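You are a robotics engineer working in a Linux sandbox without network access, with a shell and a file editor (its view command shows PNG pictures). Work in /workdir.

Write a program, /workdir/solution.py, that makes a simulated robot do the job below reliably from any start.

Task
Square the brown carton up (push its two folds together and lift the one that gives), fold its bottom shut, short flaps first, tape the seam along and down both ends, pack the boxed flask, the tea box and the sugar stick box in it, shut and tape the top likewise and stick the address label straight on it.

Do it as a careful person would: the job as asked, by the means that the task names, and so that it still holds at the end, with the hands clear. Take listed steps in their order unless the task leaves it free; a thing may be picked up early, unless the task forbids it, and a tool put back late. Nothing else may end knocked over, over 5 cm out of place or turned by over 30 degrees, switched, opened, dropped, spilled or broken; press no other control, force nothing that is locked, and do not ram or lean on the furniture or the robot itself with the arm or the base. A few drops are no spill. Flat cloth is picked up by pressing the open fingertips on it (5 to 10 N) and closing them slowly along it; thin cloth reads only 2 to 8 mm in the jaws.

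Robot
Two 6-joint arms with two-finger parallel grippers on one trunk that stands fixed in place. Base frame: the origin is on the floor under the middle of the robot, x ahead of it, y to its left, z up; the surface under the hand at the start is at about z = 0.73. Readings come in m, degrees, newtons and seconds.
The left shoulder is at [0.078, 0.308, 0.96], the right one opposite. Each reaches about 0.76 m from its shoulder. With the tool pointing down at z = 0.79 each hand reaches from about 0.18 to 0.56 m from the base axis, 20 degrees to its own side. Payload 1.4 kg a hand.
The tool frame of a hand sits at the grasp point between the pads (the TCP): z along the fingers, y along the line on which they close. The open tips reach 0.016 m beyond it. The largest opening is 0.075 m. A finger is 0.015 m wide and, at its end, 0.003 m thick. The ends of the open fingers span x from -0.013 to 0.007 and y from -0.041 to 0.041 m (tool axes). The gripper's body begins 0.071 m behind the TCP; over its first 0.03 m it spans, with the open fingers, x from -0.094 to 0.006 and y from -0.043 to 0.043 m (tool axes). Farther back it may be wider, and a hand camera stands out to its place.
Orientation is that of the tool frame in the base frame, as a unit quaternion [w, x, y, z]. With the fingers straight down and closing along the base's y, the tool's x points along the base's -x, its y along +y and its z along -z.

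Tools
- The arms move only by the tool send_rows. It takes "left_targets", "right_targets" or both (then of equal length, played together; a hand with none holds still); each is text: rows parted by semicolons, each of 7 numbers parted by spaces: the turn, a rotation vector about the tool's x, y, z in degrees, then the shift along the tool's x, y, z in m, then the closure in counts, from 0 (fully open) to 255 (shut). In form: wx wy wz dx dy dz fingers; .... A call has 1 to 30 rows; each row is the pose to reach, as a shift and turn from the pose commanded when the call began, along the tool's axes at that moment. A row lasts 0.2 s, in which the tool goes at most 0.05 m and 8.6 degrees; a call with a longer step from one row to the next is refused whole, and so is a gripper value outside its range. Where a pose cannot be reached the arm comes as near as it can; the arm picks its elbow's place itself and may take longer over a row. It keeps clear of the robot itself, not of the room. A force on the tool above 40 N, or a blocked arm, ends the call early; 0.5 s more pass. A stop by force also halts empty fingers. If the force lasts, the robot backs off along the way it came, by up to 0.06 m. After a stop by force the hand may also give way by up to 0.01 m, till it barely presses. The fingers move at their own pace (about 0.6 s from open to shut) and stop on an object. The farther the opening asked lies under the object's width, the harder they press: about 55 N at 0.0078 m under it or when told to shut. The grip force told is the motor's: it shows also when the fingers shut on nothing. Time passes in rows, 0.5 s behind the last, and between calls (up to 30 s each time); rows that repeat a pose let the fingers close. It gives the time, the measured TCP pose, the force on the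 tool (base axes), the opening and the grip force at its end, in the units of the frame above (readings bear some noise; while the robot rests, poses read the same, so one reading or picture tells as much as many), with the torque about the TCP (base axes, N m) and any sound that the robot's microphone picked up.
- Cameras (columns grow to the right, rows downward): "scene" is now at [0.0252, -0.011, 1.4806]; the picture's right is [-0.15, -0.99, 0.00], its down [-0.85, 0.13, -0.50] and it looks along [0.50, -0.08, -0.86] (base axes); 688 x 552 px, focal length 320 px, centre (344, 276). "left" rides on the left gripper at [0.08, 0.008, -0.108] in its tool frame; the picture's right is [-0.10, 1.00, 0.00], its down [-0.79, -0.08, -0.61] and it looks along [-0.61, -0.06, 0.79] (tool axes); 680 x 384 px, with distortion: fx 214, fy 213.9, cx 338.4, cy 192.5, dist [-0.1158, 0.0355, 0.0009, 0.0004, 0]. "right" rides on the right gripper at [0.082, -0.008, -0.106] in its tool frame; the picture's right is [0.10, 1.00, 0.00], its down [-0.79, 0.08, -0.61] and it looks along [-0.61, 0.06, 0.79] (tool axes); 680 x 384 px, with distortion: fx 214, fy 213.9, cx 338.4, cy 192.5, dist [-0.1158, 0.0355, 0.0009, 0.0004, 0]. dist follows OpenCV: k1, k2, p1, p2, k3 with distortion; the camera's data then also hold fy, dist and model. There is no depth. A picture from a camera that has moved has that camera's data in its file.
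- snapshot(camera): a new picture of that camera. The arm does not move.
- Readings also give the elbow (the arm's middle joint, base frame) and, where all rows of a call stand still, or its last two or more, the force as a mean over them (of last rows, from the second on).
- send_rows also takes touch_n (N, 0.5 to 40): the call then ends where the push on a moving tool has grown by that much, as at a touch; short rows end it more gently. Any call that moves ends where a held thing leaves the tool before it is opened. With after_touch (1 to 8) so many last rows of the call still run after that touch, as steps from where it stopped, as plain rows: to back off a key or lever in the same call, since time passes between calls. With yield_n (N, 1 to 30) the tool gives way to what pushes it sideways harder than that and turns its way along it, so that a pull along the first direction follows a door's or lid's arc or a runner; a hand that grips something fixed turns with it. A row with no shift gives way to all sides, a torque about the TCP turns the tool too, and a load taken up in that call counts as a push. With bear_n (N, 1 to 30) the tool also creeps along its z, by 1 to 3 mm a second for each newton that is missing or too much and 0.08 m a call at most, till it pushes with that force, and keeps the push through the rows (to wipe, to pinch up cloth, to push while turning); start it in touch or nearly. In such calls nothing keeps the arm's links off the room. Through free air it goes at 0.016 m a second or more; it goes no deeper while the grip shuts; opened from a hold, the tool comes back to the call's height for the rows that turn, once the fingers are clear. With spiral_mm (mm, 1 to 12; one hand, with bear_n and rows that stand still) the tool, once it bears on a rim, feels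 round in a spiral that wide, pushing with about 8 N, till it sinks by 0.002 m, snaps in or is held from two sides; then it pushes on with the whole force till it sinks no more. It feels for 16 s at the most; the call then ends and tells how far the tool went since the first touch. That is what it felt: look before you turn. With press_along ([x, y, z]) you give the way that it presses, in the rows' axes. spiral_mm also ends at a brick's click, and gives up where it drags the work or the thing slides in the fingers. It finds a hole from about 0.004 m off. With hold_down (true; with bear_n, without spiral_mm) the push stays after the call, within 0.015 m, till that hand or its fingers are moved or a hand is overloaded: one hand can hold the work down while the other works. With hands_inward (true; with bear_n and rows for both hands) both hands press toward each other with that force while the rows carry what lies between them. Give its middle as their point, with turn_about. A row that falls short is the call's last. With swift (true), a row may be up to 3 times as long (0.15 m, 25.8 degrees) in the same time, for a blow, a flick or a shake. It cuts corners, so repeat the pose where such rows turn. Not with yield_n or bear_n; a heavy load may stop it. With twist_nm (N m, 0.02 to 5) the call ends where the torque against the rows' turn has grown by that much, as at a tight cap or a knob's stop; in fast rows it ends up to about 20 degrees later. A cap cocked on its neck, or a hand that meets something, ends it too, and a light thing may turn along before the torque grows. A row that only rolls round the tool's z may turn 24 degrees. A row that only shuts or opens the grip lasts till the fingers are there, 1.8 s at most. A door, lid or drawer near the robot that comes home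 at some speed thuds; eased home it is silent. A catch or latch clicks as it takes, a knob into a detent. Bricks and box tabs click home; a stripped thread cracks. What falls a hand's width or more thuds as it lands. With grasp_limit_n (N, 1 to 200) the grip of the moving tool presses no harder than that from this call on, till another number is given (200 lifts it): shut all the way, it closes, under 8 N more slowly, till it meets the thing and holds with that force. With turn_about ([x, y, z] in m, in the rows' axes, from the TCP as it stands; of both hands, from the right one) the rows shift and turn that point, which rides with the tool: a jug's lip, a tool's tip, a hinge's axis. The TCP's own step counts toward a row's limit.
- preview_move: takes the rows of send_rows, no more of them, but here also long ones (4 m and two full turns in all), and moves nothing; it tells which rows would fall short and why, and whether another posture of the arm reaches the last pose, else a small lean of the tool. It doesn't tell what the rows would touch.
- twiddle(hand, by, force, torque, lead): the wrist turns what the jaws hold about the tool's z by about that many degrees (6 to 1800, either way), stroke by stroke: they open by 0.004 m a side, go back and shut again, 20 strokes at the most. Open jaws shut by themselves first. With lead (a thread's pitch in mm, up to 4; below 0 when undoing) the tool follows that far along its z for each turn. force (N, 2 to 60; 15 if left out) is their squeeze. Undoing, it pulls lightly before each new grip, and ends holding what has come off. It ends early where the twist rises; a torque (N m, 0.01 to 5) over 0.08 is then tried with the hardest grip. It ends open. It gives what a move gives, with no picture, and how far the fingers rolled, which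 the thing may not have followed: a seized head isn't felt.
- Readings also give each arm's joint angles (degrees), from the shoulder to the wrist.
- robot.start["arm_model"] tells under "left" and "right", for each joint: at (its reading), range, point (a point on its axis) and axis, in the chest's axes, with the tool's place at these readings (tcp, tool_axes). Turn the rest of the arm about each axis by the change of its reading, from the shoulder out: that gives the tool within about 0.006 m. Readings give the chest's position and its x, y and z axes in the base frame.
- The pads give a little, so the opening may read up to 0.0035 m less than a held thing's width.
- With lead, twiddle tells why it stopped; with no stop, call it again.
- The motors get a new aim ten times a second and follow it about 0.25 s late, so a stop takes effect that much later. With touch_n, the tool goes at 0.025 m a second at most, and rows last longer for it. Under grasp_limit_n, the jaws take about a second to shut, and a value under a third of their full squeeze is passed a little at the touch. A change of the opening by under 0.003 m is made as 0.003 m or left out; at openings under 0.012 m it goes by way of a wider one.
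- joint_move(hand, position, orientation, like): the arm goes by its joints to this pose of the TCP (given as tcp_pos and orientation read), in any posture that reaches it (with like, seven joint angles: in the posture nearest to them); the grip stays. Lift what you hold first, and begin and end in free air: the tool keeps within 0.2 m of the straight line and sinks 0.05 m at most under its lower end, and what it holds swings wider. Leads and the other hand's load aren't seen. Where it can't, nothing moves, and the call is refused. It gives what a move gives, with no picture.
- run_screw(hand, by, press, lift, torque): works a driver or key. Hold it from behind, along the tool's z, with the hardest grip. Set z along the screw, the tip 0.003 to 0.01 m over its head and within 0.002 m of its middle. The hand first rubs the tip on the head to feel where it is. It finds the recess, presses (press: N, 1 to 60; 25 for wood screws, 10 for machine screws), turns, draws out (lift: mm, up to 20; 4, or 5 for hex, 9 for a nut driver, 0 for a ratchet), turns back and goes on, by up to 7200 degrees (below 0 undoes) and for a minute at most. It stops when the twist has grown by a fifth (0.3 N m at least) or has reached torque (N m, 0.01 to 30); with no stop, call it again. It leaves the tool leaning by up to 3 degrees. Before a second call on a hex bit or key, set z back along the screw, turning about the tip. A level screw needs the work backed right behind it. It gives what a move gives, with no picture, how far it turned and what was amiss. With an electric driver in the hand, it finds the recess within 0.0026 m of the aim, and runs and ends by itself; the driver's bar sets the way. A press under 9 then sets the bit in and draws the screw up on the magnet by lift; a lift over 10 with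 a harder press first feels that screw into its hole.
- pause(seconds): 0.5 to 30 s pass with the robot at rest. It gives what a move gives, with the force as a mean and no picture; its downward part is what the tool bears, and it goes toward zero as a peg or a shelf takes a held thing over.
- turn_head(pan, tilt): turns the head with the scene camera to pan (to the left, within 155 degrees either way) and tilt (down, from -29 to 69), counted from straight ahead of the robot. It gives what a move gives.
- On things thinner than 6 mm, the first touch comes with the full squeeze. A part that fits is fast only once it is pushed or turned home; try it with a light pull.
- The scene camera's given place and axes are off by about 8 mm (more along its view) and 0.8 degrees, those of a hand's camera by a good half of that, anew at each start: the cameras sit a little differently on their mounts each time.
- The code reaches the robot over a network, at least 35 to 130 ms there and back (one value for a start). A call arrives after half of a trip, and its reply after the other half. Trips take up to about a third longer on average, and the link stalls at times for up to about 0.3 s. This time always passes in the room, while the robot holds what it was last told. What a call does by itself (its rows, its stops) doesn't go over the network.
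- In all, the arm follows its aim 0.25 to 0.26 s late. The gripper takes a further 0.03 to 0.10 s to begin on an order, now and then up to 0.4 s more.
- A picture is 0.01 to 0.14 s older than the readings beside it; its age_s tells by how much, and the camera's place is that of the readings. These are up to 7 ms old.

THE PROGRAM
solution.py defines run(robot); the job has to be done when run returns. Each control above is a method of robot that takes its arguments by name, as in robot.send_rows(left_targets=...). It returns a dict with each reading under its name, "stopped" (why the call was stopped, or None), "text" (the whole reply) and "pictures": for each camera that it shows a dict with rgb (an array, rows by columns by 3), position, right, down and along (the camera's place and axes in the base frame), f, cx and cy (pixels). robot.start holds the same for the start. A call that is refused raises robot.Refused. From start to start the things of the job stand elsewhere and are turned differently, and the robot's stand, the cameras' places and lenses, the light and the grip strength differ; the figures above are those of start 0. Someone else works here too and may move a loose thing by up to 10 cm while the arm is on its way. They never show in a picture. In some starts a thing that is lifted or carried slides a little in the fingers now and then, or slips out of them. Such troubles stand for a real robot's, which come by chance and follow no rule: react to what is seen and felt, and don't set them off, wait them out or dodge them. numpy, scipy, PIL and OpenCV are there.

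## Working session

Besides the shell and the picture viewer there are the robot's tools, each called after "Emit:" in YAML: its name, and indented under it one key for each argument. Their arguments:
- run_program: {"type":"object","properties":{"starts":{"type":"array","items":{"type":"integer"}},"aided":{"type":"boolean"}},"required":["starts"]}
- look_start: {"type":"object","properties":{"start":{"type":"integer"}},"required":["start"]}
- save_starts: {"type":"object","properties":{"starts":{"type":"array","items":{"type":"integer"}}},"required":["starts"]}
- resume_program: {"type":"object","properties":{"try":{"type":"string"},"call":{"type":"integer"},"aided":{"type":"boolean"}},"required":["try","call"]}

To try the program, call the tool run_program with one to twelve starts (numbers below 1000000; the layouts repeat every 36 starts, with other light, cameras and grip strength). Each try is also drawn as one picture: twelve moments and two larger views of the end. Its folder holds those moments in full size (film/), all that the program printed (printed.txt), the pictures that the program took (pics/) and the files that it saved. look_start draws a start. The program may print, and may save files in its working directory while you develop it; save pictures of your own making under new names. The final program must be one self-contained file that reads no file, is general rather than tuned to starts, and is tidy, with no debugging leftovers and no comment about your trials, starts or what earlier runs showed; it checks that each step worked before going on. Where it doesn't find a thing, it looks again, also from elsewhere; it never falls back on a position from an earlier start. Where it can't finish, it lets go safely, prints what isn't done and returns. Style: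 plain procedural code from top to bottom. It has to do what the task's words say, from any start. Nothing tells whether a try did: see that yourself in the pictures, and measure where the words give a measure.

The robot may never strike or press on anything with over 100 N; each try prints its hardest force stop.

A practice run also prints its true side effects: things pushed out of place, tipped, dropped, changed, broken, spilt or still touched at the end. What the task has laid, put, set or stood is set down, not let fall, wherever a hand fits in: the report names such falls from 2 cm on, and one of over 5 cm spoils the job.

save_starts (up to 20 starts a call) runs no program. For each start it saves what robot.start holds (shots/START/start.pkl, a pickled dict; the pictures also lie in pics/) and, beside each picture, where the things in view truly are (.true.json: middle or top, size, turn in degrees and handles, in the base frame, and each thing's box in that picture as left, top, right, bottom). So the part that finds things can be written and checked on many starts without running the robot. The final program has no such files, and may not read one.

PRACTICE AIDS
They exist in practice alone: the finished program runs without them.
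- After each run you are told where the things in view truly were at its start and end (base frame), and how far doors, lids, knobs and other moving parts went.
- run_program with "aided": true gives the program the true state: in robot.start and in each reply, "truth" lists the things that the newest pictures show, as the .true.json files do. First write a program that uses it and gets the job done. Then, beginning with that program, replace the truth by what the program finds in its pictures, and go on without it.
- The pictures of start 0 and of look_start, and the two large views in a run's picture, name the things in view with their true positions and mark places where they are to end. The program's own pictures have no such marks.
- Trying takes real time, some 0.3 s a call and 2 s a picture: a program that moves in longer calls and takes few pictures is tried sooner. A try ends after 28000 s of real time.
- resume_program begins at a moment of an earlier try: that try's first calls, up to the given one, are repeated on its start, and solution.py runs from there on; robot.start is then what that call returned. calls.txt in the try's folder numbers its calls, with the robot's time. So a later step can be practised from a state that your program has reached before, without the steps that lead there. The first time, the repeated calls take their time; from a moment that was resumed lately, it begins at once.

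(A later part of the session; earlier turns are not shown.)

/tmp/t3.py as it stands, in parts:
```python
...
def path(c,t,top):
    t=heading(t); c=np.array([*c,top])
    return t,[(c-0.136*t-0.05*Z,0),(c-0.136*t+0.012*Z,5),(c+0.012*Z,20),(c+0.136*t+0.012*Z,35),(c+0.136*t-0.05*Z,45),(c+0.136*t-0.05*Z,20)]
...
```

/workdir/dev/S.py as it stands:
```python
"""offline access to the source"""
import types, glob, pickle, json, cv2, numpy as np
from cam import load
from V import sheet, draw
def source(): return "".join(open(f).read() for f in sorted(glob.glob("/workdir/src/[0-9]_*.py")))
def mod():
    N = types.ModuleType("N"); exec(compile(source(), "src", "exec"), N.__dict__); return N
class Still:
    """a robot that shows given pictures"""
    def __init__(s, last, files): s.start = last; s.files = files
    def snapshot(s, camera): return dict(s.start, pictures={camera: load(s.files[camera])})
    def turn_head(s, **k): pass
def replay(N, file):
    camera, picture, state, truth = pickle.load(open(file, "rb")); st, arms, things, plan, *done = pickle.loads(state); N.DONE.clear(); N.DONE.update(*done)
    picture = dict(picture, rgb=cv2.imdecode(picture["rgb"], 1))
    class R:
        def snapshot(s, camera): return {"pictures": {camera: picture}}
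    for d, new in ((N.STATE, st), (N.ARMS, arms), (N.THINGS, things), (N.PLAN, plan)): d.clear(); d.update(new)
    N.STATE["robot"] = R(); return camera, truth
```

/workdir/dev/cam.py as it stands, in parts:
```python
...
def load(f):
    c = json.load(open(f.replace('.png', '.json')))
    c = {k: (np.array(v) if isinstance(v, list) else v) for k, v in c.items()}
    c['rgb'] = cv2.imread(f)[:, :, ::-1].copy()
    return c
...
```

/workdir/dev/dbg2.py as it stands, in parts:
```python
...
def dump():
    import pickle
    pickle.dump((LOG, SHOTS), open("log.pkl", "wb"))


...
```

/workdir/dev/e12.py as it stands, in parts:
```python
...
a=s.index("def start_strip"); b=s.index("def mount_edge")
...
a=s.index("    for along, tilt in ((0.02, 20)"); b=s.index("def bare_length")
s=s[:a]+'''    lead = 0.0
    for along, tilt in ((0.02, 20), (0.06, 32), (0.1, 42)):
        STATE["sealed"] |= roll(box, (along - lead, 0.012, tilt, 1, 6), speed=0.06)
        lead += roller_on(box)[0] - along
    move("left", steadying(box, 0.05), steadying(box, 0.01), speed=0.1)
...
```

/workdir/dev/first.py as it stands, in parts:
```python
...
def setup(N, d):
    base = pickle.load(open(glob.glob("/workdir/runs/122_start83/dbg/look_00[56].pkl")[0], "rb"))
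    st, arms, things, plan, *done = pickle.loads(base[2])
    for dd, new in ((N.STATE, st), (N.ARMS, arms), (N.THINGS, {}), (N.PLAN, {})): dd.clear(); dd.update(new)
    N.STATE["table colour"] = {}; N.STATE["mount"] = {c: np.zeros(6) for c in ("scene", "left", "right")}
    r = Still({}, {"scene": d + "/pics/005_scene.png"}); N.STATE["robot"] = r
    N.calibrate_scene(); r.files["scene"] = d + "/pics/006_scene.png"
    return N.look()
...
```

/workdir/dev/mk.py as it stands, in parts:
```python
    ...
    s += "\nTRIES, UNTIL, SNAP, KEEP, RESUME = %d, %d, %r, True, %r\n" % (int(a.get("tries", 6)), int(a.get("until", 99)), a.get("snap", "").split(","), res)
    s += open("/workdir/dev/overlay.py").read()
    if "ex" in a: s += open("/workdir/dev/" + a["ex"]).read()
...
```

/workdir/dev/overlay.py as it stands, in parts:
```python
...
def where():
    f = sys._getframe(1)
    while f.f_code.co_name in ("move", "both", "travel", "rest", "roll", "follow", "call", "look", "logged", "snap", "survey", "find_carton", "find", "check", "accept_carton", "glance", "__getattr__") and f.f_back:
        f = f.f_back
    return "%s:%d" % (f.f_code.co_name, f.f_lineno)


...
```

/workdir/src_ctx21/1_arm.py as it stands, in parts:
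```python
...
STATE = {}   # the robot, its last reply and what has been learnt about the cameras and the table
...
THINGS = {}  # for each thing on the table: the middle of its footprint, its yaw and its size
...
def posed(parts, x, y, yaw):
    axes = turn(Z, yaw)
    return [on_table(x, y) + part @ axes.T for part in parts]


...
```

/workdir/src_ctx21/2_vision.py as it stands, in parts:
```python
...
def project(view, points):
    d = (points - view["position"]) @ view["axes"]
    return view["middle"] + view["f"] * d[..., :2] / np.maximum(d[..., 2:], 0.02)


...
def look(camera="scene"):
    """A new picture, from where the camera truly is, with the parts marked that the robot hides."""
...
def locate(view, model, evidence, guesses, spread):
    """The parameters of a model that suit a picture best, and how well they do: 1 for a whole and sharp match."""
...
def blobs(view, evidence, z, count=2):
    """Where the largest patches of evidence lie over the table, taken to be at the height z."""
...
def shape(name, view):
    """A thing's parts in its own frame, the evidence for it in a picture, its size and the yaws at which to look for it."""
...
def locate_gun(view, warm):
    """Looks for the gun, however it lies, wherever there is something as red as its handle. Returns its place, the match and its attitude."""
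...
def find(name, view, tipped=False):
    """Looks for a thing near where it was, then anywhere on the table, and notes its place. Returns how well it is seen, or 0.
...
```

```bash
cd /workdir && python3 - <<'EOF'
import cv2, numpy as np
d="runs/125_start126/pics/"
names="422_scene 474_scene 481_scene 486_scene 495_scene 500_scene".split()
tiles=[]
for n in names:
    im=cv2.imread(d+n+".png")[100:340,280:600]
    im=cv2.resize(im,(480,360),interpolation=cv2.INTER_CUBIC)
    cv2.putText(im,n,(5,20),0,0.6,(0,255,255),2); tiles.append(im)
cv2.imwrite("v/a.png",np.vstack([np.hstack(tiles[i:i+3]) for i in range(0,6,3)]))
EOF
sed -n 445,480p runs/125_start126/calls.txt | tr '\n' ';'; sed -n 1,219p src/3_things.py
```

```text
445 828.9 s snapshot;446 830.3 s send_rows;447 831.6 s send_rows;448 832.9 s send_rows;449 834.3 s send_rows;450 838.9 s send_rows;451 842.1 s send_rows;452 842.2 s snapshot;453 842.3 s snapshot;454 846.8 s send_rows;455 846.9 s snapshot;456 851.3 s send_rows;457 851.4 s snapshot;458 855.3 s send_rows;459 856.5 s send_rows;460 857.9 s send_rows;461 859.4 s send_rows;462 864.8 s send_rows;463 870.3 s send_rows;464 873.3 s send_rows;465 878.1 s send_rows;466 878.2 s snapshot;467 881.7 s send_rows;468 883.8 s send_rows;469 884.6 s joint_move;470 887.8 s send_rows;471 887.9 s snapshot;472 888.7 s snapshot;473 893.1 s send_rows;474 895.4 s send_rows;475 896.2 s joint_move;476 899.6 s send_rows;477 899.8 s snapshot;478 900.7 s snapshot;479 904.4 s send_rows;480 906.8 s send_rows;# ---------------------------------------------------------------- moving loose things

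# A grasp is a thing's name with the TCP's place and the tool's axes in the thing's own frame.
WEIGHT = {"flask": 2.5, "tea": 0.7, "sugar": 1.0, "gun": 3.8}
GUN_BALLS = np.array([[0.033, 0.0075, 0.029, 0.06], [0.1, -0.035, 0.029, 0.036], [0.135, -0.045, 0.029, 0.03],
                      [-0.09, -0.018, 0.029, 0.02], [-0.135, -0.018, 0.029, 0.02]])
HANDLE = np.array([-0.052, -0.018, 0.026])
FOR_TAPING = ("gun", HANDLE, tool(180, 105))


def box_grasp(name, pitch, ahead):
    return name, np.array([ahead, 0, THINGS[name][2][2] - 0.004]), tool(0, pitch)


def holding(grasp, origin, axes, width=0.0, borne=1.0, push=(0, 0, 0), at=(0, 0, 0)):
    """The way that puts a grasped thing's frame at `origin`, bears part of its weight and pushes at its point `at`."""
    name, spot, grip = grasp
    weight, balance = borne * WEIGHT[name] * Z, np.array([0.02 * (name == "gun"), 0, 0.025])
    twist = np.cross(axes @ (balance - spot), weight) + np.cross(axes @ (at - spot), push)
    return way(origin + axes @ spot, axes @ grip, width, weight + push, twist=twist)


def over(grasp, place, rise, width=0.0, borne=0.0):
    return holding(grasp, place[0] + rise * Z, turn(Z, place[1]), width, borne)


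def cover(grasp, size=None):
    """Balls, in the tool's axes, that cover a grasped thing."""
    name, spot, grip = grasp
    balls = GUN_BALLS
    if name in BOXES:
        length, width, height = size
        balls = np.array([[x, 0, height / 2, 0.65 * width] for x in np.linspace(-0.5, 0.5, 4) * (length - width)])
    return [np.c_[(balls[:, :3] - spot) @ grip, balls[:, 3]]]


def grasp_ease(hand, grasp, place, things):
    return ease(hand, [over(grasp, place, rise, WIDE) for rise in (0, 0.075)], things)


def hovering(hand, place):
    """The way in which a held thing hangs over a place; higher if something tall stands close by."""
    ways = [over(ARMS[hand]["grasp"], place, rise, borne=1) for rise in (0.075, 0.11)]
    return max(ways, key=lambda option: ease(hand, [option], obstacles(), ARMS[hand]["held"]))


def pick_up(hand, grasp, yaw):
    """Takes a thing, whose yaw is counted as `yaw`, and lifts it a little."""
    name = grasp[0]
    place = THINGS[name] = (THINGS[name][0], yaw, THINGS[name][2])
    hover = max(0.06, place[2][2] - grasp[1][2] + 0.025)
    travel(hand, over(grasp, place, hover, WIDE))
    view = look(hand)
    if find(name, view) and apart(place, THINGS[name]) < (0.022 if name == "gun" else 0.015):
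        place = blend(place, (THINGS[name][0], yaw + wrap(THINGS[name][1] - yaw, 180)), 0 if name == "gun" else 0.6)
    else:
        rest(hand)
        survey(name, close_view=view)
        check(apart(place, THINGS[name]) < 0.012 and THINGS[name][2] == place[2], "the %s was moved" % name)
        travel(hand, over(grasp, place, hover, WIDE))
    move(hand, over(grasp, place, 0.04, WIDE), speed=0.06)
    trim(hand)
    move(hand, over(grasp, place, 0, WIDE), speed=0.06)
    if lag(hand)[2] > 0.006:
        trim(hand)
        move(hand, over(grasp, place, 0, WIDE), speed=0.06)
    STATE["awkward"] = name if lag(hand)[2] > 0.01 else None
    check(not STATE["awkward"], "the fingers don't get down beside the " + name)
    move(hand, over(grasp, place, 0), grasp_limit_n=200 if name == "gun" else 14)
    check(opening(hand) > 0.015, "the %s isn't in the jaws" % name)
    length, width, height = THINGS.pop(name)[2]
    if name in BOXES and abs(opening(hand) + 0.001 - height) < abs(opening(hand) + 0.001 - width):
        width, height = height, width
    ARMS[hand].update(held=cover(grasp, (length, width, height)), grasp=grasp, source=(*place[:2], (length, width, height)))
    move(hand, over(grasp, place, 0.01, borne=1), hovering(hand, place), speed=0.08)
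    glance()


def vacant(place, size):
    return all(gap((*place[:2], size), THINGS[name]) > 0.003 for name in BOXES if name in THINGS)


def put_down(hand, place):
    grasp = ARMS[hand]["grasp"]
    travel(hand, hovering(hand, place))
    glance()
    check(vacant(place, ARMS[hand]["source"][2]), "something lies where the %s is to go" % grasp[0])
    trim(hand)
    move(hand, over(grasp, place, 0.015, borne=1), speed=0.08)
    if lag(hand)[2] > 0.012:
        move(hand, hovering(hand, place), speed=0.08)
        raise Trouble("the %s doesn't get down to the table" % grasp[0])
    move(hand, over(grasp, place, 0, borne=1), over(grasp, place, -0.004), speed=0.05)
    width = min(opening(hand) + 0.025, WIDE)
    ARMS[hand]["held"] = []
    THINGS[grasp[0]] = (*place[:2], ARMS[hand]["source"][2])
    move(hand, over(grasp, place, 0, width))
    move(hand, over(grasp, place, 0.07, width), speed=0.1)


def put_back(hand):
    """Sets down what a hand holds where it came from, or on the nearest free spot."""
    (centre, yaw, size), grasp, things = ARMS[hand]["source"], ARMS[hand]["grasp"], obstacles()
    spots = [(centre + distance * heading(angle), yaw + more) for distance in np.arange(0, 0.2, 0.03) for more in (0, -30, 30) for angle in range(0, 360, 45)]
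    put_down(hand, max(spots, key=lambda spot: min(0.2, clear((*spot, np.minimum(size, (0.2, 0.1, 0.1))), things, 0.015) + 0.2, grasp_ease(hand, grasp, spot, things))))


def lay_flat(name):
    """Takes a box that stands on its end from the side, and lays it down."""
    centre, yaw, (*sides, length) = THINGS[name]
    things, high = obstacles(name), max(length / 2, 0.08)

    def grasp(quarters, pitch):
        return name, np.array([0.006 - sides[quarters % 2] / 2, 0, high]), tool(0, pitch)

    def rating(option):
        hand, quarters, pitch = option
        return grasp_ease(hand, grasp(quarters, pitch), (centre, yaw + 90 * quarters), things) - pitch / 50 + 3 * SIDE[hand] * centre[1]

    hand, quarters, pitch = max(product(HANDS, range(4), (12, 20, 28)), key=rating)
    THINGS[name] = centre, yaw + 90 * quarters, (sides[quarters % 2], sides[1 - quarters % 2], length)
    pick_up(hand, grasp(quarters, pitch), THINGS[name][1])
    size = length, *sorted(sides, key=lambda side: abs(opening(hand) + 0.001 - side))
    lying = name, np.array([high - length / 2, 0, size[2] / 2 - grasp(quarters, pitch)[1][0]]), tool(0, pitch + 90)
    ARMS[hand].update(held=cover(lying, size), grasp=lying, source=(centre, yaw + 90 * quarters, size))
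    put_back(hand)
    rest(hand)
    survey(name)


def let_go(hand):
    """Sets down what a hand holds, or opens it, and draws it back."""
    untrim(hand)
    if ARMS[hand]["held"] and opening(hand) > 0.015:
        put_back(hand)
    else:
        (p, R), width = pose(hand), min(opening(hand) + 0.015, WIDE)
        ARMS[hand]["held"] = []
        move(hand, *[way(p, R, width)] * 3, way(p - 0.06 * R[:, 2] + 0.02 * Z, R, width), speed=0.08)


def gun_grasp(start, goal, things):
    """How well the gun can be carried from one place to another, and the best grasp for that."""
    best = -np.inf, None
    for axes in [tool(0, pitch) for pitch in (65, 55, 72, 45, 38)] + [tool(180, pitch) for pitch in (105, 90, 75)]:
        rating = min(grasp_ease("right", ("gun", HANDLE, axes), place, things) for place in (start, goal))
        if rating > best[0]:
            best = rating, ("gun", HANDLE, axes)
    return best


def leading(hold, part, turned, tip, width=0.0):
    """The right hand on the gun, which is part of the way to its working place, turned, and tipped over about its length.
    The hold is a spot on the gun, the end to which the hand points, and the hand's pitch, swing and lean."""
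    (centre, yaw, _), (roll, droop), (spot, end, pitch, swing, lean) = THINGS["gun"], STATE["attitude"], hold
    grip = gun_frame((0, 0, 0), roll, droop)[1].T @ turn(Z, swing) @ turn(X, lean) @ tool(end, pitch)
    x = *(centre + part * (PLAN["gun"][0] + 0.04 * X - centre))[:2], yaw + turned
    middle, axes = gun_frame(x, roll + tip, np.interp(abs(tip), (0, 55, 84), (droop, 0, 19)))
    p, R = middle + axes @ spot, axes @ grip
    lowest = (p + R @ TIP)[2] - abs(R[2, 1]) * (width / 2 + 0.003)
    return way(p + max(TABLE + 0.003 - lowest, 0) * Z, R, width)


def best_stroke():
    """The hold on the gun's handle or roller, and the stroke, that gain most. The hand may be askew, to reach further."""
    (centre, yaw, _), (roll, droop), things = THINGS["gun"], STATE["attitude"], obstacles("gun")
    middle, axes = gun_frame((0, 0, 0), roll, droop)
    parts = [middle - TABLE * Z + part @ axes.T for part in (ROLL, NOSE)]
    bulk = [(centre + turn(Z, yaw) @ (part.mean(0) * (1, 1, 0)), yaw, np.r_[np.ptp(part, axis=0)[:2], part[:, 2].max()] - 0.015) for part in parts]
    strokes = [(part, turned, 0) for part in (1, 0.6, 0.3) for turned in (part * wrap(PLAN["gun"][1] - yaw), 0)]
    strokes += [(1, turned, {90: -55, 180: 84, 270: 55}[roll]) for turned in range(-175, 176, 25) if roll]
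    spots = [(x, -0.018, 0) for x in (-0.075, -0.1, -0.13)] + [(0.1415, -0.0505, 0)]
    best = -np.inf, None, None
    for hold in product(spots, (0, 180), (42, 55, 70, 90, 105, 118), (0, -25, 25), (0, -25, 25, -48, 48)):
        roller = hold[0][0] > 0
        askew = abs(hold[3]) + abs(hold[4]) + 30 * roller
        reach = min(ease("right", [leading(hold, 0, 0, 0, WIDE)], things + bulk[:2 - roller]), 0.5)
        for part, turned, tip in strokes:
            gain = 0.15 * part + (0.6 - abs(turned) / 500 if tip else 0.15 * bool(turned)) - askew / 100 - abs(hold[0][0])
            if reach + gain > best[0] and not (askew and tip or roller and turned):
                p, R = leading(hold, part, turned, tip)[:2]
                rating = min(reach, ease("right", [leading(hold, part, turned, 0), way(p, R, 0.05), way(p - 0.07 * R[:, 2] + 0.02 * Z, R, 0.05)], things))
                best = max(best, (rating + gain, hold, (part, turned, tip)))
    check(best[0] > -2, "the gun lies out of reach")
    return best[1:]


def lead_gun():
    """Draws the gun over the table toward its working place, and there tips it on to its next side unless it lies flat."""
    hold, (part, turned, tip) = best_stroke()
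    (p, R), steps = leading(hold, 0, 0, 0, WIDE)[:2], np.linspace(0.125, 1, 8)
    travel("right", way(p - 0.05 * R[:, 2] + 0.03 * Z, R, WIDE))
    move("right", way(p - 0.04 * R[:, 2], R), speed=0.08)
    trim("right")
    move("right", way(p, R), speed=0.06)
    move("right", leading(hold, 0, 0, 0, 0.055), leading(hold, 0, 0, 0), speed=0.03, grasp_limit_n=15 if any(hold[3:]) or hold[0][0] > 0 else 200)
    move("right", *[leading(hold, k * part, k * turned, 0) for k in steps], *[leading(hold, part, turned, k * tip) for k in steps], speed=0.06, spin=25)
    width = min(opening("right") + 0.03, WIDE)
    p, R = leading(hold, part, turned, tip, width)[:2]
    THINGS["gun"] = blend(THINGS["gun"], PLAN["gun"], part)[0], THINGS["gun"][1] + turned, THINGS["gun"][2]
    move("right", *[way(p, R, width)] * 4, way(p - 0.08 * R[:, 2], R, width), speed=0.06)
    rest("right")


def shift_gun(goal):
    """Carries the gun to a place. If it lies too far out or not on its side plate, that is put right first."""
    for _ in range(8):
        rating, grasp = gun_grasp(THINGS["gun"], goal, obstacles("gun"))
        if STATE["attitude"] == ON_PLATE and (rating > 0.15 or apart(THINGS["gun"], PLAN["gun"]) < 0.07):
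            pick_up("right", grasp, THINGS["gun"][1])
            put_down("right", goal)
            rest("right")
            survey("gun")
            return
        lead_gun()
        survey("gun")
    raise Trouble("the gun can't be laid flat within reach")
```

View /workdir/v/a.png

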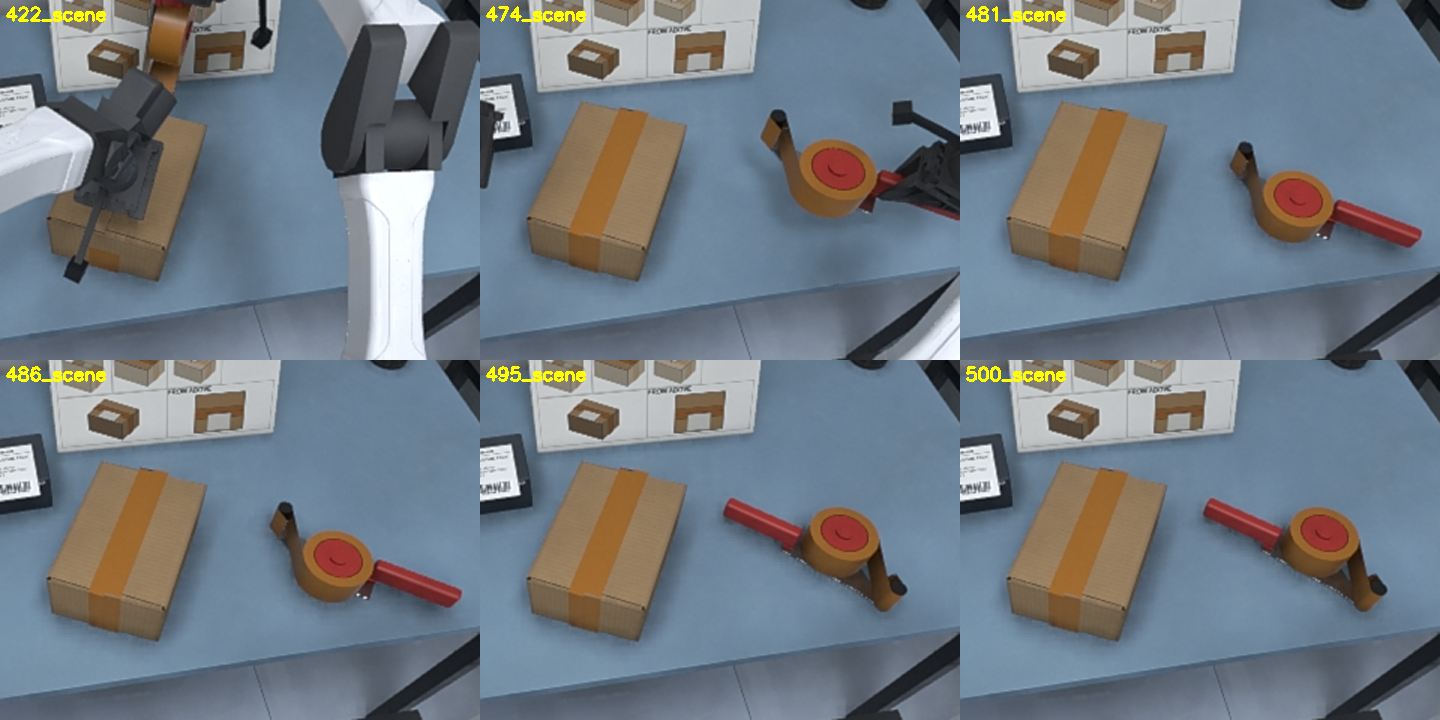

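```bash
cd /workdir/dev && export OMP_NUM_THREADS=1 OPENBLAS_NUM_THREADS=1; cat > /tmp/a.py <<'EOF'
import sys; sys.path.insert(0,'/workdir/dev')
from first import *
N=mod(); d="/workdir/runs/125_start126"; view=setup(N,d)
for n in (*N.BOXES,"flat","gun","feeder","leaflet"): N.find(n,view)
print(N.THINGS["gun"])
ims=[]
for f in ("481","486","495"):
    N.STATE["robot"].files["scene"]=d+"/pics/%s_scene.png"%f; view=N.look()
    parts,ev,size,yaws=N.shape("gun",view)
    print(f,"near",N.locate(view,lambda x:N.posed(parts,*x),ev,[(0.45,-0.5,65)],(0.02,0.02,12)))
    A=N.ATTITUDES
    for a in A:
        N.ATTITUDES=[a]; print("   ",N.locate_gun(view,ev))
    N.ATTITUDES=A
    e=np.where(np.isnan(ev),0,ev); im=np.dstack([(e*127+128).astype(np.uint8)]*3); im[np.isnan(ev)]=(200,100,0)
    ims.append(cv2.resize(im[170:290,420:600],None,fx=3,fy=3,interpolation=0))
N=mod(); view=setup(N,"/workdir/runs/125_start123")
parts,ev,size,yaws=N.shape("leaflet",view)
print(N.STATE["edges"],N.blobs(view,ev,N.TABLE+size[2]/2), N.locate(view,lambda x:N.posed(parts,*x),ev,[(0.885,-0.213,0)],(0.02,0.02,12)))
e=np.where(np.isnan(ev),0,ev); im=np.dstack([(e*127+128).astype(np.uint8)]*3); im[np.isnan(ev)]=(200,100,0)
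row=np.hstack([im,view["rgb"][...,::-1]])[:360]
cv2.imwrite("/workdir/v/a.png",np.vstack([np.hstack(ims),cv2.copyMakeBorder(row,0,0,0,1620-row.shape[1],0)]))
EOF
python3 /tmp/a.py
```

```text
(array([ 0.65367395, -0.61748645,  0.73      ]), np.float64(-12.805587898578892), (0.307, 0.125, 0.058))
481 near (array([ 0.41351723, -0.49880876, 58.51200296]), np.float64(0.7653187764500825))
    (array([ 0.41403118, -0.49905471, 58.25644757]), np.float64(0.773133666748496), (0, 0))
    (array([ 0.41106836, -0.48496711, 76.87117165]), np.float64(0.5970931793910671), (90, 6))
    (array([ 0.42391682, -0.51069318, 72.10135323]), np.float64(0.43068609514968775), (180, 4))
    (array([ 0.40716971, -0.49001218, 74.39119075]), np.float64(0.7829105864251817), (270, 22))
    (array([  0.39063687,  -0.43461198, -14.26700356]), np.float64(0.4471000731437601), (270, -48))
486 near (array([ 0.41350003, -0.49887534, 58.48285292]), np.float64(0.7683289455206099))
    (array([ 0.41391843, -0.49897797, 58.28241202]), np.float64(0.7745010604034154), (0, 0))
    (array([ 0.41059774, -0.48493061, 76.90537391]), np.float64(0.5961421570372348), (90, 6))
    (array([ 0.4224232 , -0.5101389 , 72.70343624]), np.float64(0.4313504033537884), (180, 4))
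    (array([ 0.40650042, -0.48950702, 74.65996738]), np.float64(0.7882994071949911), (270, 22))
    (array([  0.39096374,  -0.43494851, -14.94203297]), np.float64(0.451603349075536), (270, -48))
495 near (array([ 0.47958658, -0.5612247 , 98.76559935]), np.float64(0.4827098567224847))
    (array([  0.48319938,  -0.49608607, 228.38572178]), np.float64(0.7965897270714521), (0, 0))
    (array([  0.47167541,  -0.48023959, 222.81410879]), np.float64(0.7570458412340391), (90, 6))
    (array([  0.49366994,  -0.50424793, 247.72768887]), np.float64(0.5381440160998113), (180, 4))
    (array([  0.47223172,  -0.48162638, 226.134792  ]), np.float64(0.45238239106863876), (270, 22))
    (array([  0.4360789 ,  -0.48545297, 288.44493038]), np.float64(0.1974026520097346), (270, -48))
(np.float64(0.29694734753167235), np.float64(0.3487073817639591)) [] (array([ 0.87265233, -0.28941483, 92.89814903]), np.float32(0.05450201))
```

View /workdir/v/a.png

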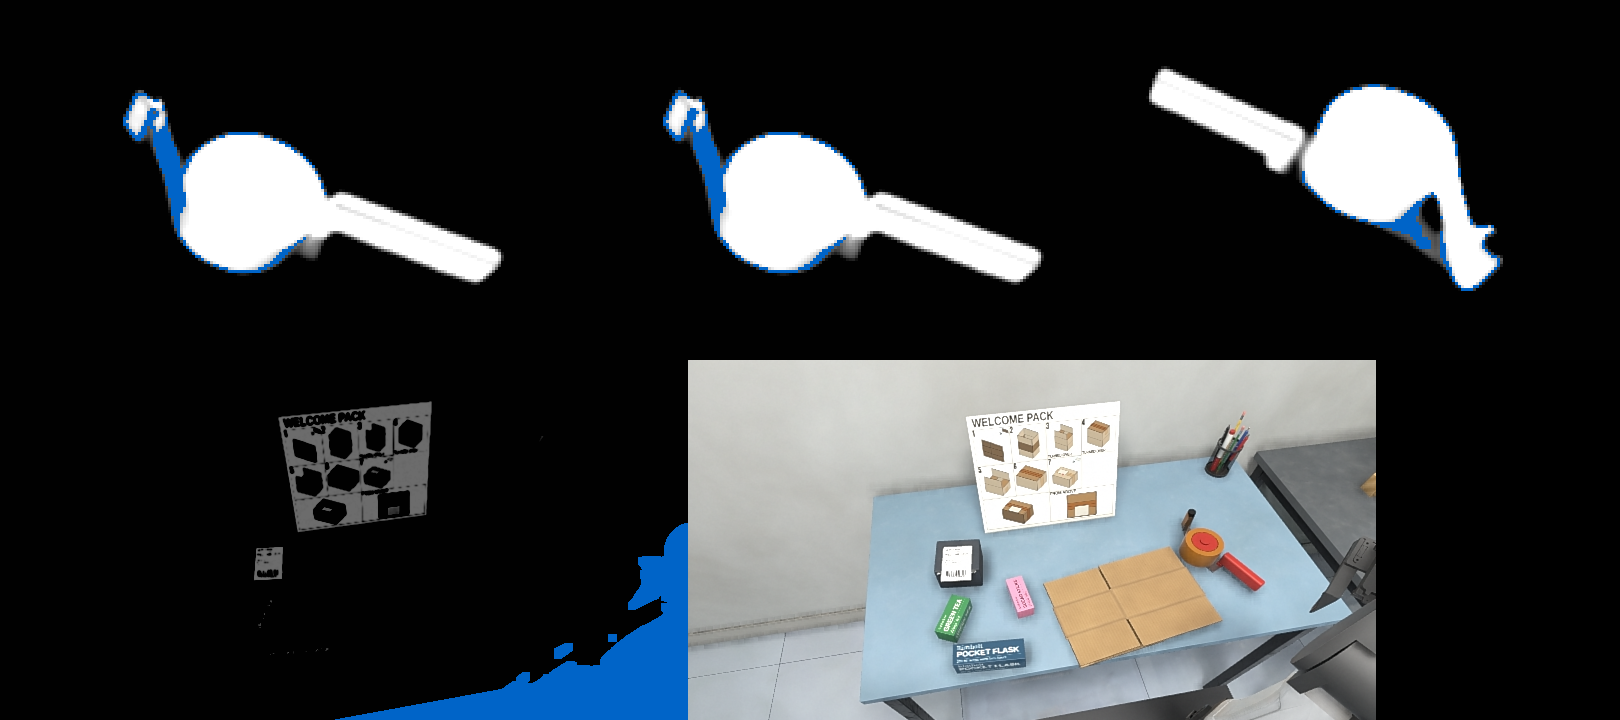

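```bash
cd /workdir; grep -ln "locate_gun\|ATTITUDES" dev/*.py /tmp/*.py; ls runs | grep -E "^10[5-8]_" | tr '\n' ' '; sed -n 1,200p dev/overlay.py | grep -n "pkl\|truth" ; sed -n 310,456p src/1_arm.py
```

```text
dev/h5.py
dev/h7.py
/tmp/a.py
/tmp/sol_keep.py
105_start13 105_start19 105_start2 105_start9 106_start1 106_start3 106_start6 107_start3 108_start3 5:DBG = {"calls": 0, "truth": {}, "told": {}, "ang": "", "n": 0}
27:        for t in r.get("truth", []) or []:
28:            DBG["truth"][NAMES.get(t["name"], t["name"].replace("brown carton ", ""))] = dict(t, call=DBG["calls"])
56:    s, T = "", DBG["truth"]
114:    pickle.dump((camera, picture, state, {n: t for n, t in DBG["truth"].items() if t["call"] == DBG["calls"]}), open("dbg/look_%03d.pkl" % DBG["calls"], "wb"))
123:    t, s = DBG["truth"].get(name), ""
165:        t, s = DBG["truth"].get("in"), ""
179:    t = DBG["truth"].get("label")
191:        (p, R), t, s = pose("right"), DBG["truth"].get("gun"), ""
def body(hand, q, width, held):
    """Middles and radii of balls that cover the forearm, the hand and what it holds."""
    (_, elbow, wrist, centre, tcp), R = forward(hand, q)
    ahead = np.cross(centre - wrist, turn(Z, -SIDE[hand] * np.transpose(q)[0]) @ Y)
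    spread = np.array([0, width / 2, 0, 0])
    balls = np.vstack([HAND_BALLS[:3] + spread, HAND_BALLS[:3] - spread, HAND_BALLS[3:], *held])
    arm = [np.linspace(elbow, wrist, 6, axis=-2), np.linspace(centre, centre + 0.6 * ahead, 2, axis=-2)]
    middles = np.concatenate(arm + [tcp[..., None, :] + balls[:, :3] @ np.swapaxes(R, -1, -2)], axis=-2)
    return middles, np.r_[np.full(8, 0.042), balls[:, 3]]


def present_body(hand):
    return body(hand, joints(hand), opening(hand), ARMS[hand]["held"])


def room(middles, radii, things):
    """How far balls keep from the trunk and from the things. A fourth figure in a size tells how far the front leans back."""
    gaps = []
    for centre, yaw, size in TRUNK + list(things):
        local = (middles - centre) @ turn(Z, yaw)
        d = np.abs(local) - np.multiply(size[:3], (0.5, 0.5, 1))
        gaps.append(np.linalg.norm(np.maximum(d, 0), axis=-1) + np.minimum(d.max(-1), 0))
        if len(size) > 3:
            gaps[-1] = np.maximum(gaps[-1], (local + size[0] / 2 * X) @ (sin(size[3]) * Z - cos(size[3]) * X))
    return (np.min(gaps, axis=0) - radii).min(-1)


def obstacles(*but):
    return [thing for name, thing in THINGS.items() if name not in but]


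def route(hand, start, end):
    """Joint angles to pass so that the arm keeps clear of the table, the things and the other arm, with its wrist ahead of its shoulder."""
    others, sizes = present_body("left" if hand == "right" else "right")
    things, ends = obstacles(), np.array([start, end])

    def clearance(q):
        middles, radii = body(hand, q, ARMS[hand]["way"][2], ARMS[hand]["held"])
        between = (np.linalg.norm(middles[..., None, :] - others, axis=-1) - sizes).min(-1) - 0.01
        ahead = ((middles[..., 6, :] - root(hand)) * (turn(Z, -SIDE[hand] * q[:, 0]) @ X)).sum(-1) - 0.06
        return np.min([room(middles, radii, things), (np.minimum(between, middles[..., 2] - TABLE) - radii).min(-1), ahead], axis=0)

    tight = clearance(ends)

    def free(a, b, margin=0.03):
        q = np.linspace(a, b, int(np.abs(b - a).max() / 2.5) + 2)
        need = np.minimum((tight + 0.001 * np.abs(q[:, None] - ends).max(-1)).min(-1), margin) - 0.003
        return (clearance(q) >= need).all()

    def scattered(q, by):
        return np.clip(q + CHANCE.normal(size=6) * by, LIMITS[:, 0] + [8, 8, 25, 8, 8, 8], LIMITS[:, 1] - 8)

    def length(a, b, c):
        middles = body(hand, np.vstack([np.linspace(a, b, 5), np.linspace(b, c, 5)]), 0, ARMS[hand]["held"])[0]
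        return np.linalg.norm(np.diff(middles, axis=0), axis=-1).sum()

    def drawn_tight(path):
        for i in CHANCE.permutation(list(range(1, len(path) - 1)) * 150):
            a, b, c = path[i - 1:i + 2]
            q = scattered(b + ((a + c) / 2 - b) * CHANCE.uniform(0, 0.4), CHANCE.uniform(0, 8))
            if length(a, q, c) < length(a, b, c) and free(a, q, 0.04) and free(q, c, 0.04):
                path[i] = q
        return path[1:]

    trees = [[[start]], [[end]]]
    for k in range(2000):
        ours, theirs = trees[k % 2], trees[1 - k % 2]
        target = scattered(ends[k % 2], CHANCE.uniform(10, 50))
        path = min(ours, key=lambda branch: np.linalg.norm(branch[-1] - target))
        if k > 0:
            step = path[-1] + (target - path[-1]) * min(1, 30 / np.linalg.norm(target - path[-1]))
            if not free(path[-1], step):
                continue
            path = path + [step]
            ours.append(path)
        other = min(theirs, key=lambda branch: np.linalg.norm(branch[-1] - path[-1]))
        if free(path[-1], other[-1]):
            path = other + path[::-1] if k % 2 else path + other[::-1]
            short = [start]
            while len(path) > 1:
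                path = path[next(i for i in range(len(path) - 1, 0, -1) if i == 1 or free(path[0], path[i])):]
                short.append(path[0])
            return drawn_tight(short)
    raise Trouble("the %s arm finds no free way" % hand)


def travel(hand, goal):
    """Takes a hand through free air to a way."""
    p, R, width, wrench = ARMS[hand]["way"]
    if goal[2] is not None:
        width = goal[2]
        ARMS[hand]["way"] = p, R, width, wrench
    q = [inverse(hand, p, R)[0]]
    for via in route(hand, q[0], inverse(hand, *goal[:2])[0]):
        q += list(np.linspace(q[-1], via, int(np.abs(via - q[-1]).max() * 2) + 2)[1:])
    points, axes = forward(hand, np.array(q))
    steps = np.maximum(np.linalg.norm(np.diff(points[4], axis=0), axis=1) / 0.036,
                       np.linalg.norm(rotvec(np.swapaxes(axes[:-1], 1, 2) @ axes[1:]), axis=1) / 7.2)
    rows = np.flatnonzero(np.diff(np.floor(np.cumsum(steps)))) + 1
    untrim(hand)
    settle(hand)
    move(hand, *[(points[4][i], axes[i], width, wrench) for i in rows], goal, speed=0.23, spin=42)
    if np.linalg.norm(lag(hand)) > 0.04:
        ARMS[hand].update(way=way(*pose(hand), width), aim=read_pose(hand), adrift=True)
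        raise Trouble("the %s hand doesn't get there" % hand)
    settle(hand)


def resting(hand):
    """A way aside, out of the scene camera's view of the table."""
    return way([0.2, 0.56 * SIDE[hand], 1.02], tool(45 * SIDE[hand], 70), WIDE)


def at_rest(hand):
    return np.linalg.norm(pose(hand)[0] - resting(hand)[0]) < 0.03


def rest(*hands):
    for hand in hands:
        if not at_rest(hand):
            check(not ARMS[hand]["held"], "the %s hand isn't free" % hand)
            travel(hand, resting(hand))


def arms_apart(left, right):
    """How far the arms keep from each other in the postures that they are sent to for these ways."""
    bodies = []
    for hand, (p, R, width, wrench) in zip(HANDS, (left, right)):
        q = inverse(hand, p, R)[0]
        bodies.append(body(hand, q + wind_up(hand, q, wrench), width, ()))
    (middles, radii), (others, sizes) = bodies
    return (np.linalg.norm(middles[:, None] - others, axis=-1) - radii[:, None] - sizes).min()


def ease(hand, ways, things, held=()):
    """How well ways suit the arm's reach and the room between the things: 1 is ample, below 0 they don't fit."""
    worst = 1.0
    for p, R, width, wrench in ways:
        q, margin = inverse(hand, p, R)
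        if margin < -10:
            return margin / 10
        middles, radii = body(hand, q, width, held)
        camera = (p + R @ HAND_BALLS[10, :3])[2] - HAND_BALLS[10, 3] - TABLE
        worst = min(worst, margin / 10, spare(hand, q + wind_up(hand, q, wrench)) / 10, min(room(middles, radii, things), camera) / 0.02)
    return worst
```

```bash
cd /workdir && cat dev/h5.py; echo -----; cat dev/h7.py; echo ----; sed -n 105,118p dev/overlay.py; sed -n 1,30p src/1_arm.py; sed -n 86,92p src/1_arm.py; sed -n 228,301p src/1_arm.py
```

```text
from S import *
import sys,time
for a in sys.argv[1:]:
    run,call=a.split(":"); N=mod(); cam,truth=replay(N,f"../runs/{run}/dbg/look_{int(call):03d}.pkl"); v=N.look(cam); t=truth.get("gun"); D=list(N.ATTITUDES); out=""
    for r in D:
        N.ATTITUDES=[r]; x,m,_=N.locate_gun(v,N.shape("gun",v)[1]); out+=" %.2f"%m
    print(a,t and (t["tilt"],t["centre"][2]),out)
-----
from S import *
N=mod(); cam,truth=replay(N,"../runs/106_start3/dbg/look_276.pkl"); v=N.look(cam); N.find("gun",v); g=N.PLAN["gun"]; N.note_carton("bottom up",N.PLAN["tape bottom up"],N.SHUT)
for att in N.ATTITUDES[1:]:
    out=[]
    for yaw in (-150,-90,-30,20,65,110,167):
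        N.THINGS["gun"]=(g[0]+[.04,0,0],yaw,(0.307,0.125,0.058)); N.STATE["attitude"]=att
        h,s=N.best_stroke(); out.append("%d: %s t%d %d |"%(yaw,list(h[1:3]),s[1],s[2]))
    print(att,*out)
----


_look = look


def look(camera="scene"):
    state = pickle.dumps(({k: dict(v, pictures=None) if k == "last" else v for k, v in STATE.items() if k != "robot"}, ARMS, THINGS, PLAN, DONE))
    view = _look(camera)
    picture = dict(DBG["pic"], rgb=cv2.imencode(".png", np.asarray(DBG["pic"]["rgb"]))[1])
    pickle.dump((camera, picture, state, {n: t for n, t in DBG["truth"].items() if t["call"] == DBG["calls"]}), open("dbg/look_%03d.pkl" % DBG["calls"], "wb"))
    return view


_find = find
"""Sets up a flat carton, tapes its bottom, packs three boxes, tapes its top and labels it.

Lengths are in metres, angles in degrees, forces in newtons, all in the robot's base frame unless said otherwise.
"""
import re
from contextlib import suppress
from itertools import product

import cv2
import numpy as np
from scipy.ndimage import map_coordinates
from scipy.spatial.transform import Rotation

X, Y, Z = np.eye(3)
TABLE = 0.73
HANDS = ("left", "right")
SIDE = {"left": 1.0, "right": -1.0}
CHANCE = np.random.default_rng(0)

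STATE = {}   # the robot, its last reply and what has been learnt about the cameras and the table
ARMS = {}    # for each hand: its calibration, the way it was last sent to and what it holds
THINGS = {}  # for each thing on the table: the middle of its footprint, its yaw and its size
PLAN = {}    # for each stage of the job: the place on the table at which the arms can do it
DONE = set()


class Trouble(Exception):
    """A step did not work."""




def apart(one, other):
    """How far two places differ, with a degree counted as two millimetres."""
    return np.hypot(np.linalg.norm((one[0] - other[0])[:2]), 0.002 * wrap(one[1] - other[1], 180))


        ARMS[hand]["trim"] = np.zeros(6)


def rows_for(paths, speed, spin):
    """Rows that take the hands along their paths: the number of the way that each leads to, and each hand's aim."""
    rows, aims = [], {hand: ARMS[hand]["aim"] for hand in paths}
    for k, ways in enumerate(zip(*paths.values())):
        legs = {}
        for hand, (p, R, _, wrench) in zip(paths, ways):
            (p0, R0), (p1, R1) = aims[hand], command(hand, p, R, wrench)
            legs[hand], aims[hand] = (p0, R0, p1 - p0, rotvec(R0.T @ R1)), (p1, R1)
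        seconds = max(max(np.linalg.norm(shift) / speed, np.linalg.norm(swing) / spin) for _, _, shift, swing in legs.values())
        count = max(1, int(np.ceil(seconds / 0.2 - 1e-6)))
        for part in np.arange(1, count + 1) / count:
            rows.append((k, {hand: (p0 + shift * part, R0 @ Rotation.from_rotvec(swing * part, degrees=True).as_matrix())
                             for hand, (p0, R0, shift, swing) in legs.items()}))
    return rows


def follow(paths, speed=0.2, spin=40.0, **options):
    """Plays equally long lists of ways for the given hands, together. A way that falls short is left for the next one."""
    paths = {hand: [(p, R, ARMS[hand]["way"][2] if width is None else width, wrench) for p, R, width, wrench in path] for hand, path in paths.items()}
    rows = rows_for(paths, speed, spin)
    while rows:
        count = int(np.ceil(len(rows) / np.ceil(len(rows) / 30)))
        chunk, rows, texts = rows[:count], rows[count:], {}
        for hand, path in paths.items():
            p0, R0 = ARMS[hand]["aim"]
            texts[hand + "_targets"] = "; ".join("%.3f %.3f %.3f %.5f %.5f %.5f %d" % (
                *rotvec(R0.T @ aims[hand][1]), *(R0.T @ (aims[hand][0] - p0)), round(255 * (1 - path[k][2] / WIDE))) for k, aims in chunk)
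        STATE["last"] = STATE["robot"].send_rows(**texts, **options)
        short = {hand: re.match(r"row (\d+)", STATE["last"].get(hand + FELL_SHORT, "")) for hand in paths}
        k, aims = chunk[min([int(found[1]) for found in short.values() if found] + [count]) - 1]
        for hand, path in paths.items():
            ARMS[hand].update(way=path[k], aim=aims[hand])
        if STATE["last"]["stopped"] or any(gone_limp(hand) for hand in HANDS):
            resume_after_stop(paths)
            raise Trouble(STATE["last"]["stopped"] or "an arm has gone limp")
        if any(short.values()):
            for hand in paths:
                if short[hand]:
                    ARMS[hand].update(aim=command(hand, *pose(hand), paths[hand][k][3]), adrift=True)
                paths[hand] = paths[hand][k + 1:]
            rows = rows_for(paths, speed, spin)


def settle(hand):
    """After a stop or a short row the hand's aim is known only roughly. A joint move, in free air, sets it anew."""
    p, R = ARMS[hand]["aim"]
    if ARMS[hand]["adrift"]:
        with suppress(STATE["robot"].Refused):
            STATE["last"] = STATE["robot"].joint_move(hand=hand, position=p.tolist(), like=list(STATE["last"][hand + "_joint angles"]),
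                                                      orientation=np.roll(Rotation.from_matrix(R).as_quat(), 1).tolist())
            ARMS[hand]["adrift"] = False


def gone_limp(hand):
    """Whether an empty hand stands far from its aim and yet presses on nothing."""
    given = np.linalg.norm(rotvec(read_pose(hand)[1] @ ARMS[hand]["aim"][1].T))
    force, torque = (np.linalg.norm(STATE["last"][hand + reading]) for reading in ("_wrist_force", "_moment"))
    return given > 12 and force < 4 and torque < 0.3 and not ARMS[hand]["held"] and ARMS[hand]["way"][3].any()


def resume_after_stop(moving):
    """A stop leaves both hands limp where they stand."""
    for hand in HANDS:
        ARMS[hand].update(aim=read_pose(hand), adrift=True)
        if "(%s hand): the held thing left" % hand in str(STATE["last"]["stopped"]):
            ARMS[hand]["held"] = []
        if hand in moving:
            ARMS[hand]["way"] = way(*pose(hand), ARMS[hand]["way"][2])
            untrim(hand)
```

```bash
cd /workdir/dev && export OMP_NUM_THREADS=1 OPENBLAS_NUM_THREADS=1; cat > /tmp/b.py <<'EOF'
import sys; sys.path.insert(0,'/workdir/dev')
from S import *
import os
N=mod(); out=[]; seen=set()
for d in sorted(glob.glob("/workdir/runs/*_start*")):
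    if not 102<=int(os.path.basename(d)[:3])<=123: continue
    for f in sorted(glob.glob(d+"/dbg/look_*.pkl")):
        cam,pic,state,truth=pickle.load(open(f,"rb")); t=truth.get("gun")
        if cam!="scene" or not t: continue
        st,arms,*_=pickle.loads(state)
        if arms["right"]["held"] or st["last"]["right_tcp_pos"][0]>0.26 or st["last"]["right_tcp_pos"][2]<0.97 or t["centre"][2]<0.7 or not st["mount"]["scene"].any(): continue
        key=(d,tuple(np.round(t["centre"],2)),round(t.get("yaw",0)/10))
        if key in seen: continue
        seen.add(key); out.append((f,t))
pickle.dump(out,open("/tmp/guns.pkl","wb")); print(len(out), out[0])
for f,t in out:
    if abs(t["centre"][2]-0.759)>0.002 or abs(t.get("tilt",0))>3: print(f[14:], {k:v for k,v in t.items() if k in("centre","tilt","yaw")})
EOF
time python3 /tmp/b.py
```

```text
388 ('/workdir/runs/102_start0/dbg/look_005.pkl', {'name': 'red tape gun', 'centre': [0.492, -0.651, 0.759], 'size': [0.307, 0.125, 0.058], 'yaw': 10.0, 'tilt': 0, 'foot_top_z': [0.73, 0.788], 'handles': [[0.403, -0.684, 0.759]], 'call': 5})
102_start34/dbg/look_462.pkl {'centre': [0.526, -0.565, 0.776], 'yaw': 52.0, 'tilt': 90}
105_start13/dbg/look_489.pkl {'centre': [0.578, -0.644, 0.757], 'yaw': 131.0, 'tilt': 176}
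105_start19/dbg/look_448.pkl {'centre': [0.538, -0.558, 0.758], 'yaw': 126.0, 'tilt': 174}
105_start19/dbg/look_456.pkl {'centre': [0.49, -0.502, 0.757], 'yaw': 122.0, 'tilt': 176}
105_start9/dbg/look_246.pkl {'centre': [0.391, -0.483, 0.757], 'yaw': 110.0, 'tilt': 176}
105_start9/dbg/look_423.pkl {'centre': [0.38, -0.483, 0.757], 'yaw': 111.0, 'tilt': 176}
105_start9/dbg/look_431.pkl {'centre': [0.392, -0.474, 0.757], 'yaw': 107.0, 'tilt': 176}
105_start9/dbg/look_447.pkl {'centre': [0.378, -0.473, 0.757], 'yaw': 112.0, 'tilt': 175}
105_start9/dbg/look_455.pkl {'centre': [0.37, -0.475, 0.757], 'yaw': 113.0, 'tilt': 176}
105_start9/dbg/look_466.pkl {'centre': [0.346, -0.482, 0.757], 'yaw': 114.0, 'tilt': 176}
105_start9/dbg/look_467.pkl {'centre': [0.344, -0.482, 0.757], 'yaw': 114.0, 'tilt': 174}
106_start3/dbg/look_245.pkl {'centre': [0.474, -0.5, 0.757], 'yaw': 146.0, 'tilt': 176}
106_start3/dbg/look_261.pkl {'centre': [0.391, -0.452, 0.757], 'yaw': 69.0, 'tilt': 175}
106_start3/dbg/look_276.pkl {'centre': [0.478, -0.524, 0.757], 'yaw': 70.0, 'tilt': 176}
106_start3/dbg/look_291.pkl {'centre': [0.478, -0.527, 0.757], 'yaw': 61.0, 'tilt': 176}
106_start3/dbg/look_306.pkl {'centre': [0.467, -0.521, 0.757], 'yaw': 64.0, 'tilt': 176}
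106_start3/dbg/look_321.pkl {'centre': [0.467, -0.516, 0.757], 'yaw': 66.0, 'tilt': 174}
106_start3/dbg/look_336.pkl {'centre': [0.462, -0.52, 0.757], 'yaw': 65.0, 'tilt': 176}
106_start3/dbg/look_351.pkl {'centre': [0.489, -0.529, 0.757], 'yaw': 66.0, 'tilt': 175}
106_start3/dbg/look_382.pkl {'centre': [0.464, -0.521, 0.757], 'yaw': 67.0, 'tilt': 175}
106_start3/dbg/look_412.pkl {'centre': [0.481, -0.524, 0.757], 'yaw': 65.0, 'tilt': 176}
106_start3/dbg/look_427.pkl {'centre': [0.486, -0.53, 0.757], 'yaw': 63.0, 'tilt': 176}
106_start3/dbg/look_503.pkl {'centre': [0.498, -0.539, 0.757], 'yaw': 63.0, 'tilt': 176}
106_start6/dbg/look_150.pkl {'centre': [0.421, -0.509, 0.771], 'yaw': 2.0, 'tilt': 90}
106_start6/dbg/look_162.pkl {'centre': [0.427, -0.517, 0.771], 'yaw': 7.0, 'tilt': 90}
106_start6/dbg/look_166.pkl {'centre': [0.43, -0.515, 0.772], 'yaw': 3.0, 'tilt': 90}
107_start3/dbg/look_239.pkl {'centre': [0.491, -0.497, 0.779], 'yaw': 168.0, 'tilt': 90}
107_start3/dbg/look_248.pkl {'centre': [0.431, -0.488, 0.757], 'yaw': 88.0, 'tilt': 176}
107_start3/dbg/look_257.pkl {'centre': [0.466, -0.674, 0.757], 'yaw': 91.0, 'tilt': 176}
107_start3/dbg/look_259.pkl {'centre': [0.465, -0.674, 0.757], 'yaw': 91.0, 'tilt': 175}
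107_start3/dbg/look_262.pkl {'centre': [0.464, -0.675, 0.757], 'yaw': 91.0, 'tilt': 176}
107_start3/dbg/look_272.pkl {'centre': [0.304, -0.71, 0.757], 'yaw': 139.0, 'tilt': 176}
107_start3/dbg/look_287.pkl {'centre': [0.476, -0.621, 0.757], 'yaw': 101.0, 'tilt': 176}
107_start3/dbg/look_305.pkl {'centre': [0.415, -0.563, 0.776], 'yaw': 98.0, 'tilt': 90}
108_start3/dbg/look_239.pkl {'centre': [0.49, -0.497, 0.779], 'yaw': 165.0, 'tilt': 90}
108_start3/dbg/look_248.pkl {'centre': [0.467, -0.501, 0.779], 'yaw': 65.0, 'tilt': 90}
108_start3/dbg/look_324.pkl {'centre': [0.581, -0.429, 0.817], 'yaw': 131.0, 'tilt': 90}
108_start3/dbg/look_333.pkl {'centre': [0.437, -0.533, 0.757], 'yaw': 106.0, 'tilt': 176}
108_start3/dbg/look_342.pkl {'centre': [0.364, -0.621, 0.757], 'yaw': 122.0, 'tilt': 176}
108_start3/dbg/look_351.pkl {'centre': [0.305, -0.599, 0.757], 'yaw': 93.0, 'tilt': 176}
108_start3/dbg/look_360.pkl {'centre': [0.413, -0.518, 0.807], 'yaw': 66.0, 'tilt': 90}
108_start3/dbg/look_364.pkl {'centre': [0.431, -0.572, 0.779], 'yaw': 96.0, 'tilt': 90}
108_start3/dbg/look_374.pkl {'centre': [0.454, -0.5, 0.779], 'yaw': 70.0, 'tilt': 90}
108_start3/dbg/look_421.pkl {'centre': [0.455, -0.488, 0.779], 'yaw': 77.0, 'tilt': 90}
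108_start3/dbg/look_477.pkl {'centre': [0.306, -0.447, 0.817], 'yaw': 164.0, 'tilt': 90}
108_start3/dbg/look_495.pkl {'centre': [0.302, -0.448, 0.817], 'yaw': 160.0, 'tilt': 90}
108_start3/dbg/look_531.pkl {'centre': [0.393, -0.541, 0.779], 'yaw': 141.0, 'tilt': 90}
111_start12/dbg/look_320.pkl {'centre': [0.7, -0.415, 0.779], 'yaw': 151.0, 'tilt': 90}
111_start12/dbg/look_329.pkl {'centre': [0.478, -0.496, 0.779], 'yaw': 153.0, 'tilt': 90}
111_start12/dbg/look_338.pkl {'centre': [0.462, -0.505, 0.779], 'yaw': 65.0, 'tilt': 90}
real	2m26.911s
user	0m5.110s
sys	0m13.152s
```

```bash
cd /workdir/dev && export OMP_NUM_THREADS=1 OPENBLAS_NUM_THREADS=1; cat > /tmp/c.py <<'EOF'
import sys; sys.path.insert(0,'/workdir/dev')
from S import *
N=mod(); G=pickle.load(open("/tmp/guns.pkl","rb")); tiles=[]
odd=[(f,t) for f,t in G if t["tilt"]==90]+[(f,t) for f,t in G if t["tilt"]>170][::5]+[(f,t) for f,t in G if t["tilt"]<3][::110]
for f,t in odd[:27]:
    replay(N,f); N.STATE.setdefault("awkward",None); v=N.look(); u=N.project(v,np.array(t["centre"]))
    a=cv2.getRectSubPix(v["rgb"][...,::-1].copy(),(100,100),(float(u[0]),float(u[1]))); r=cv2.getRectSubPix(v["colour"][...,0].astype(np.float32),(100,100),(float(u[0]),float(u[1])))
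    b=cv2.applyColorMap(np.clip(r/1.6*255,0,255).astype(np.uint8),cv2.COLORMAP_JET)
    tiles.append(cv2.resize(np.vstack([a,b]),None,fx=1.8,fy=1.8,interpolation=cv2.INTER_CUBIC))
while len(tiles)%9: tiles.append(tiles[0]*0)
cv2.imwrite("/workdir/v/a.png",np.vstack([np.hstack(tiles[i:i+9]) for i in range(0,len(tiles),9)]))
EOF
time python3 /tmp/c.py
```

```text
real	0m0.847s
user	0m0.675s
sys	0m0.115s
```

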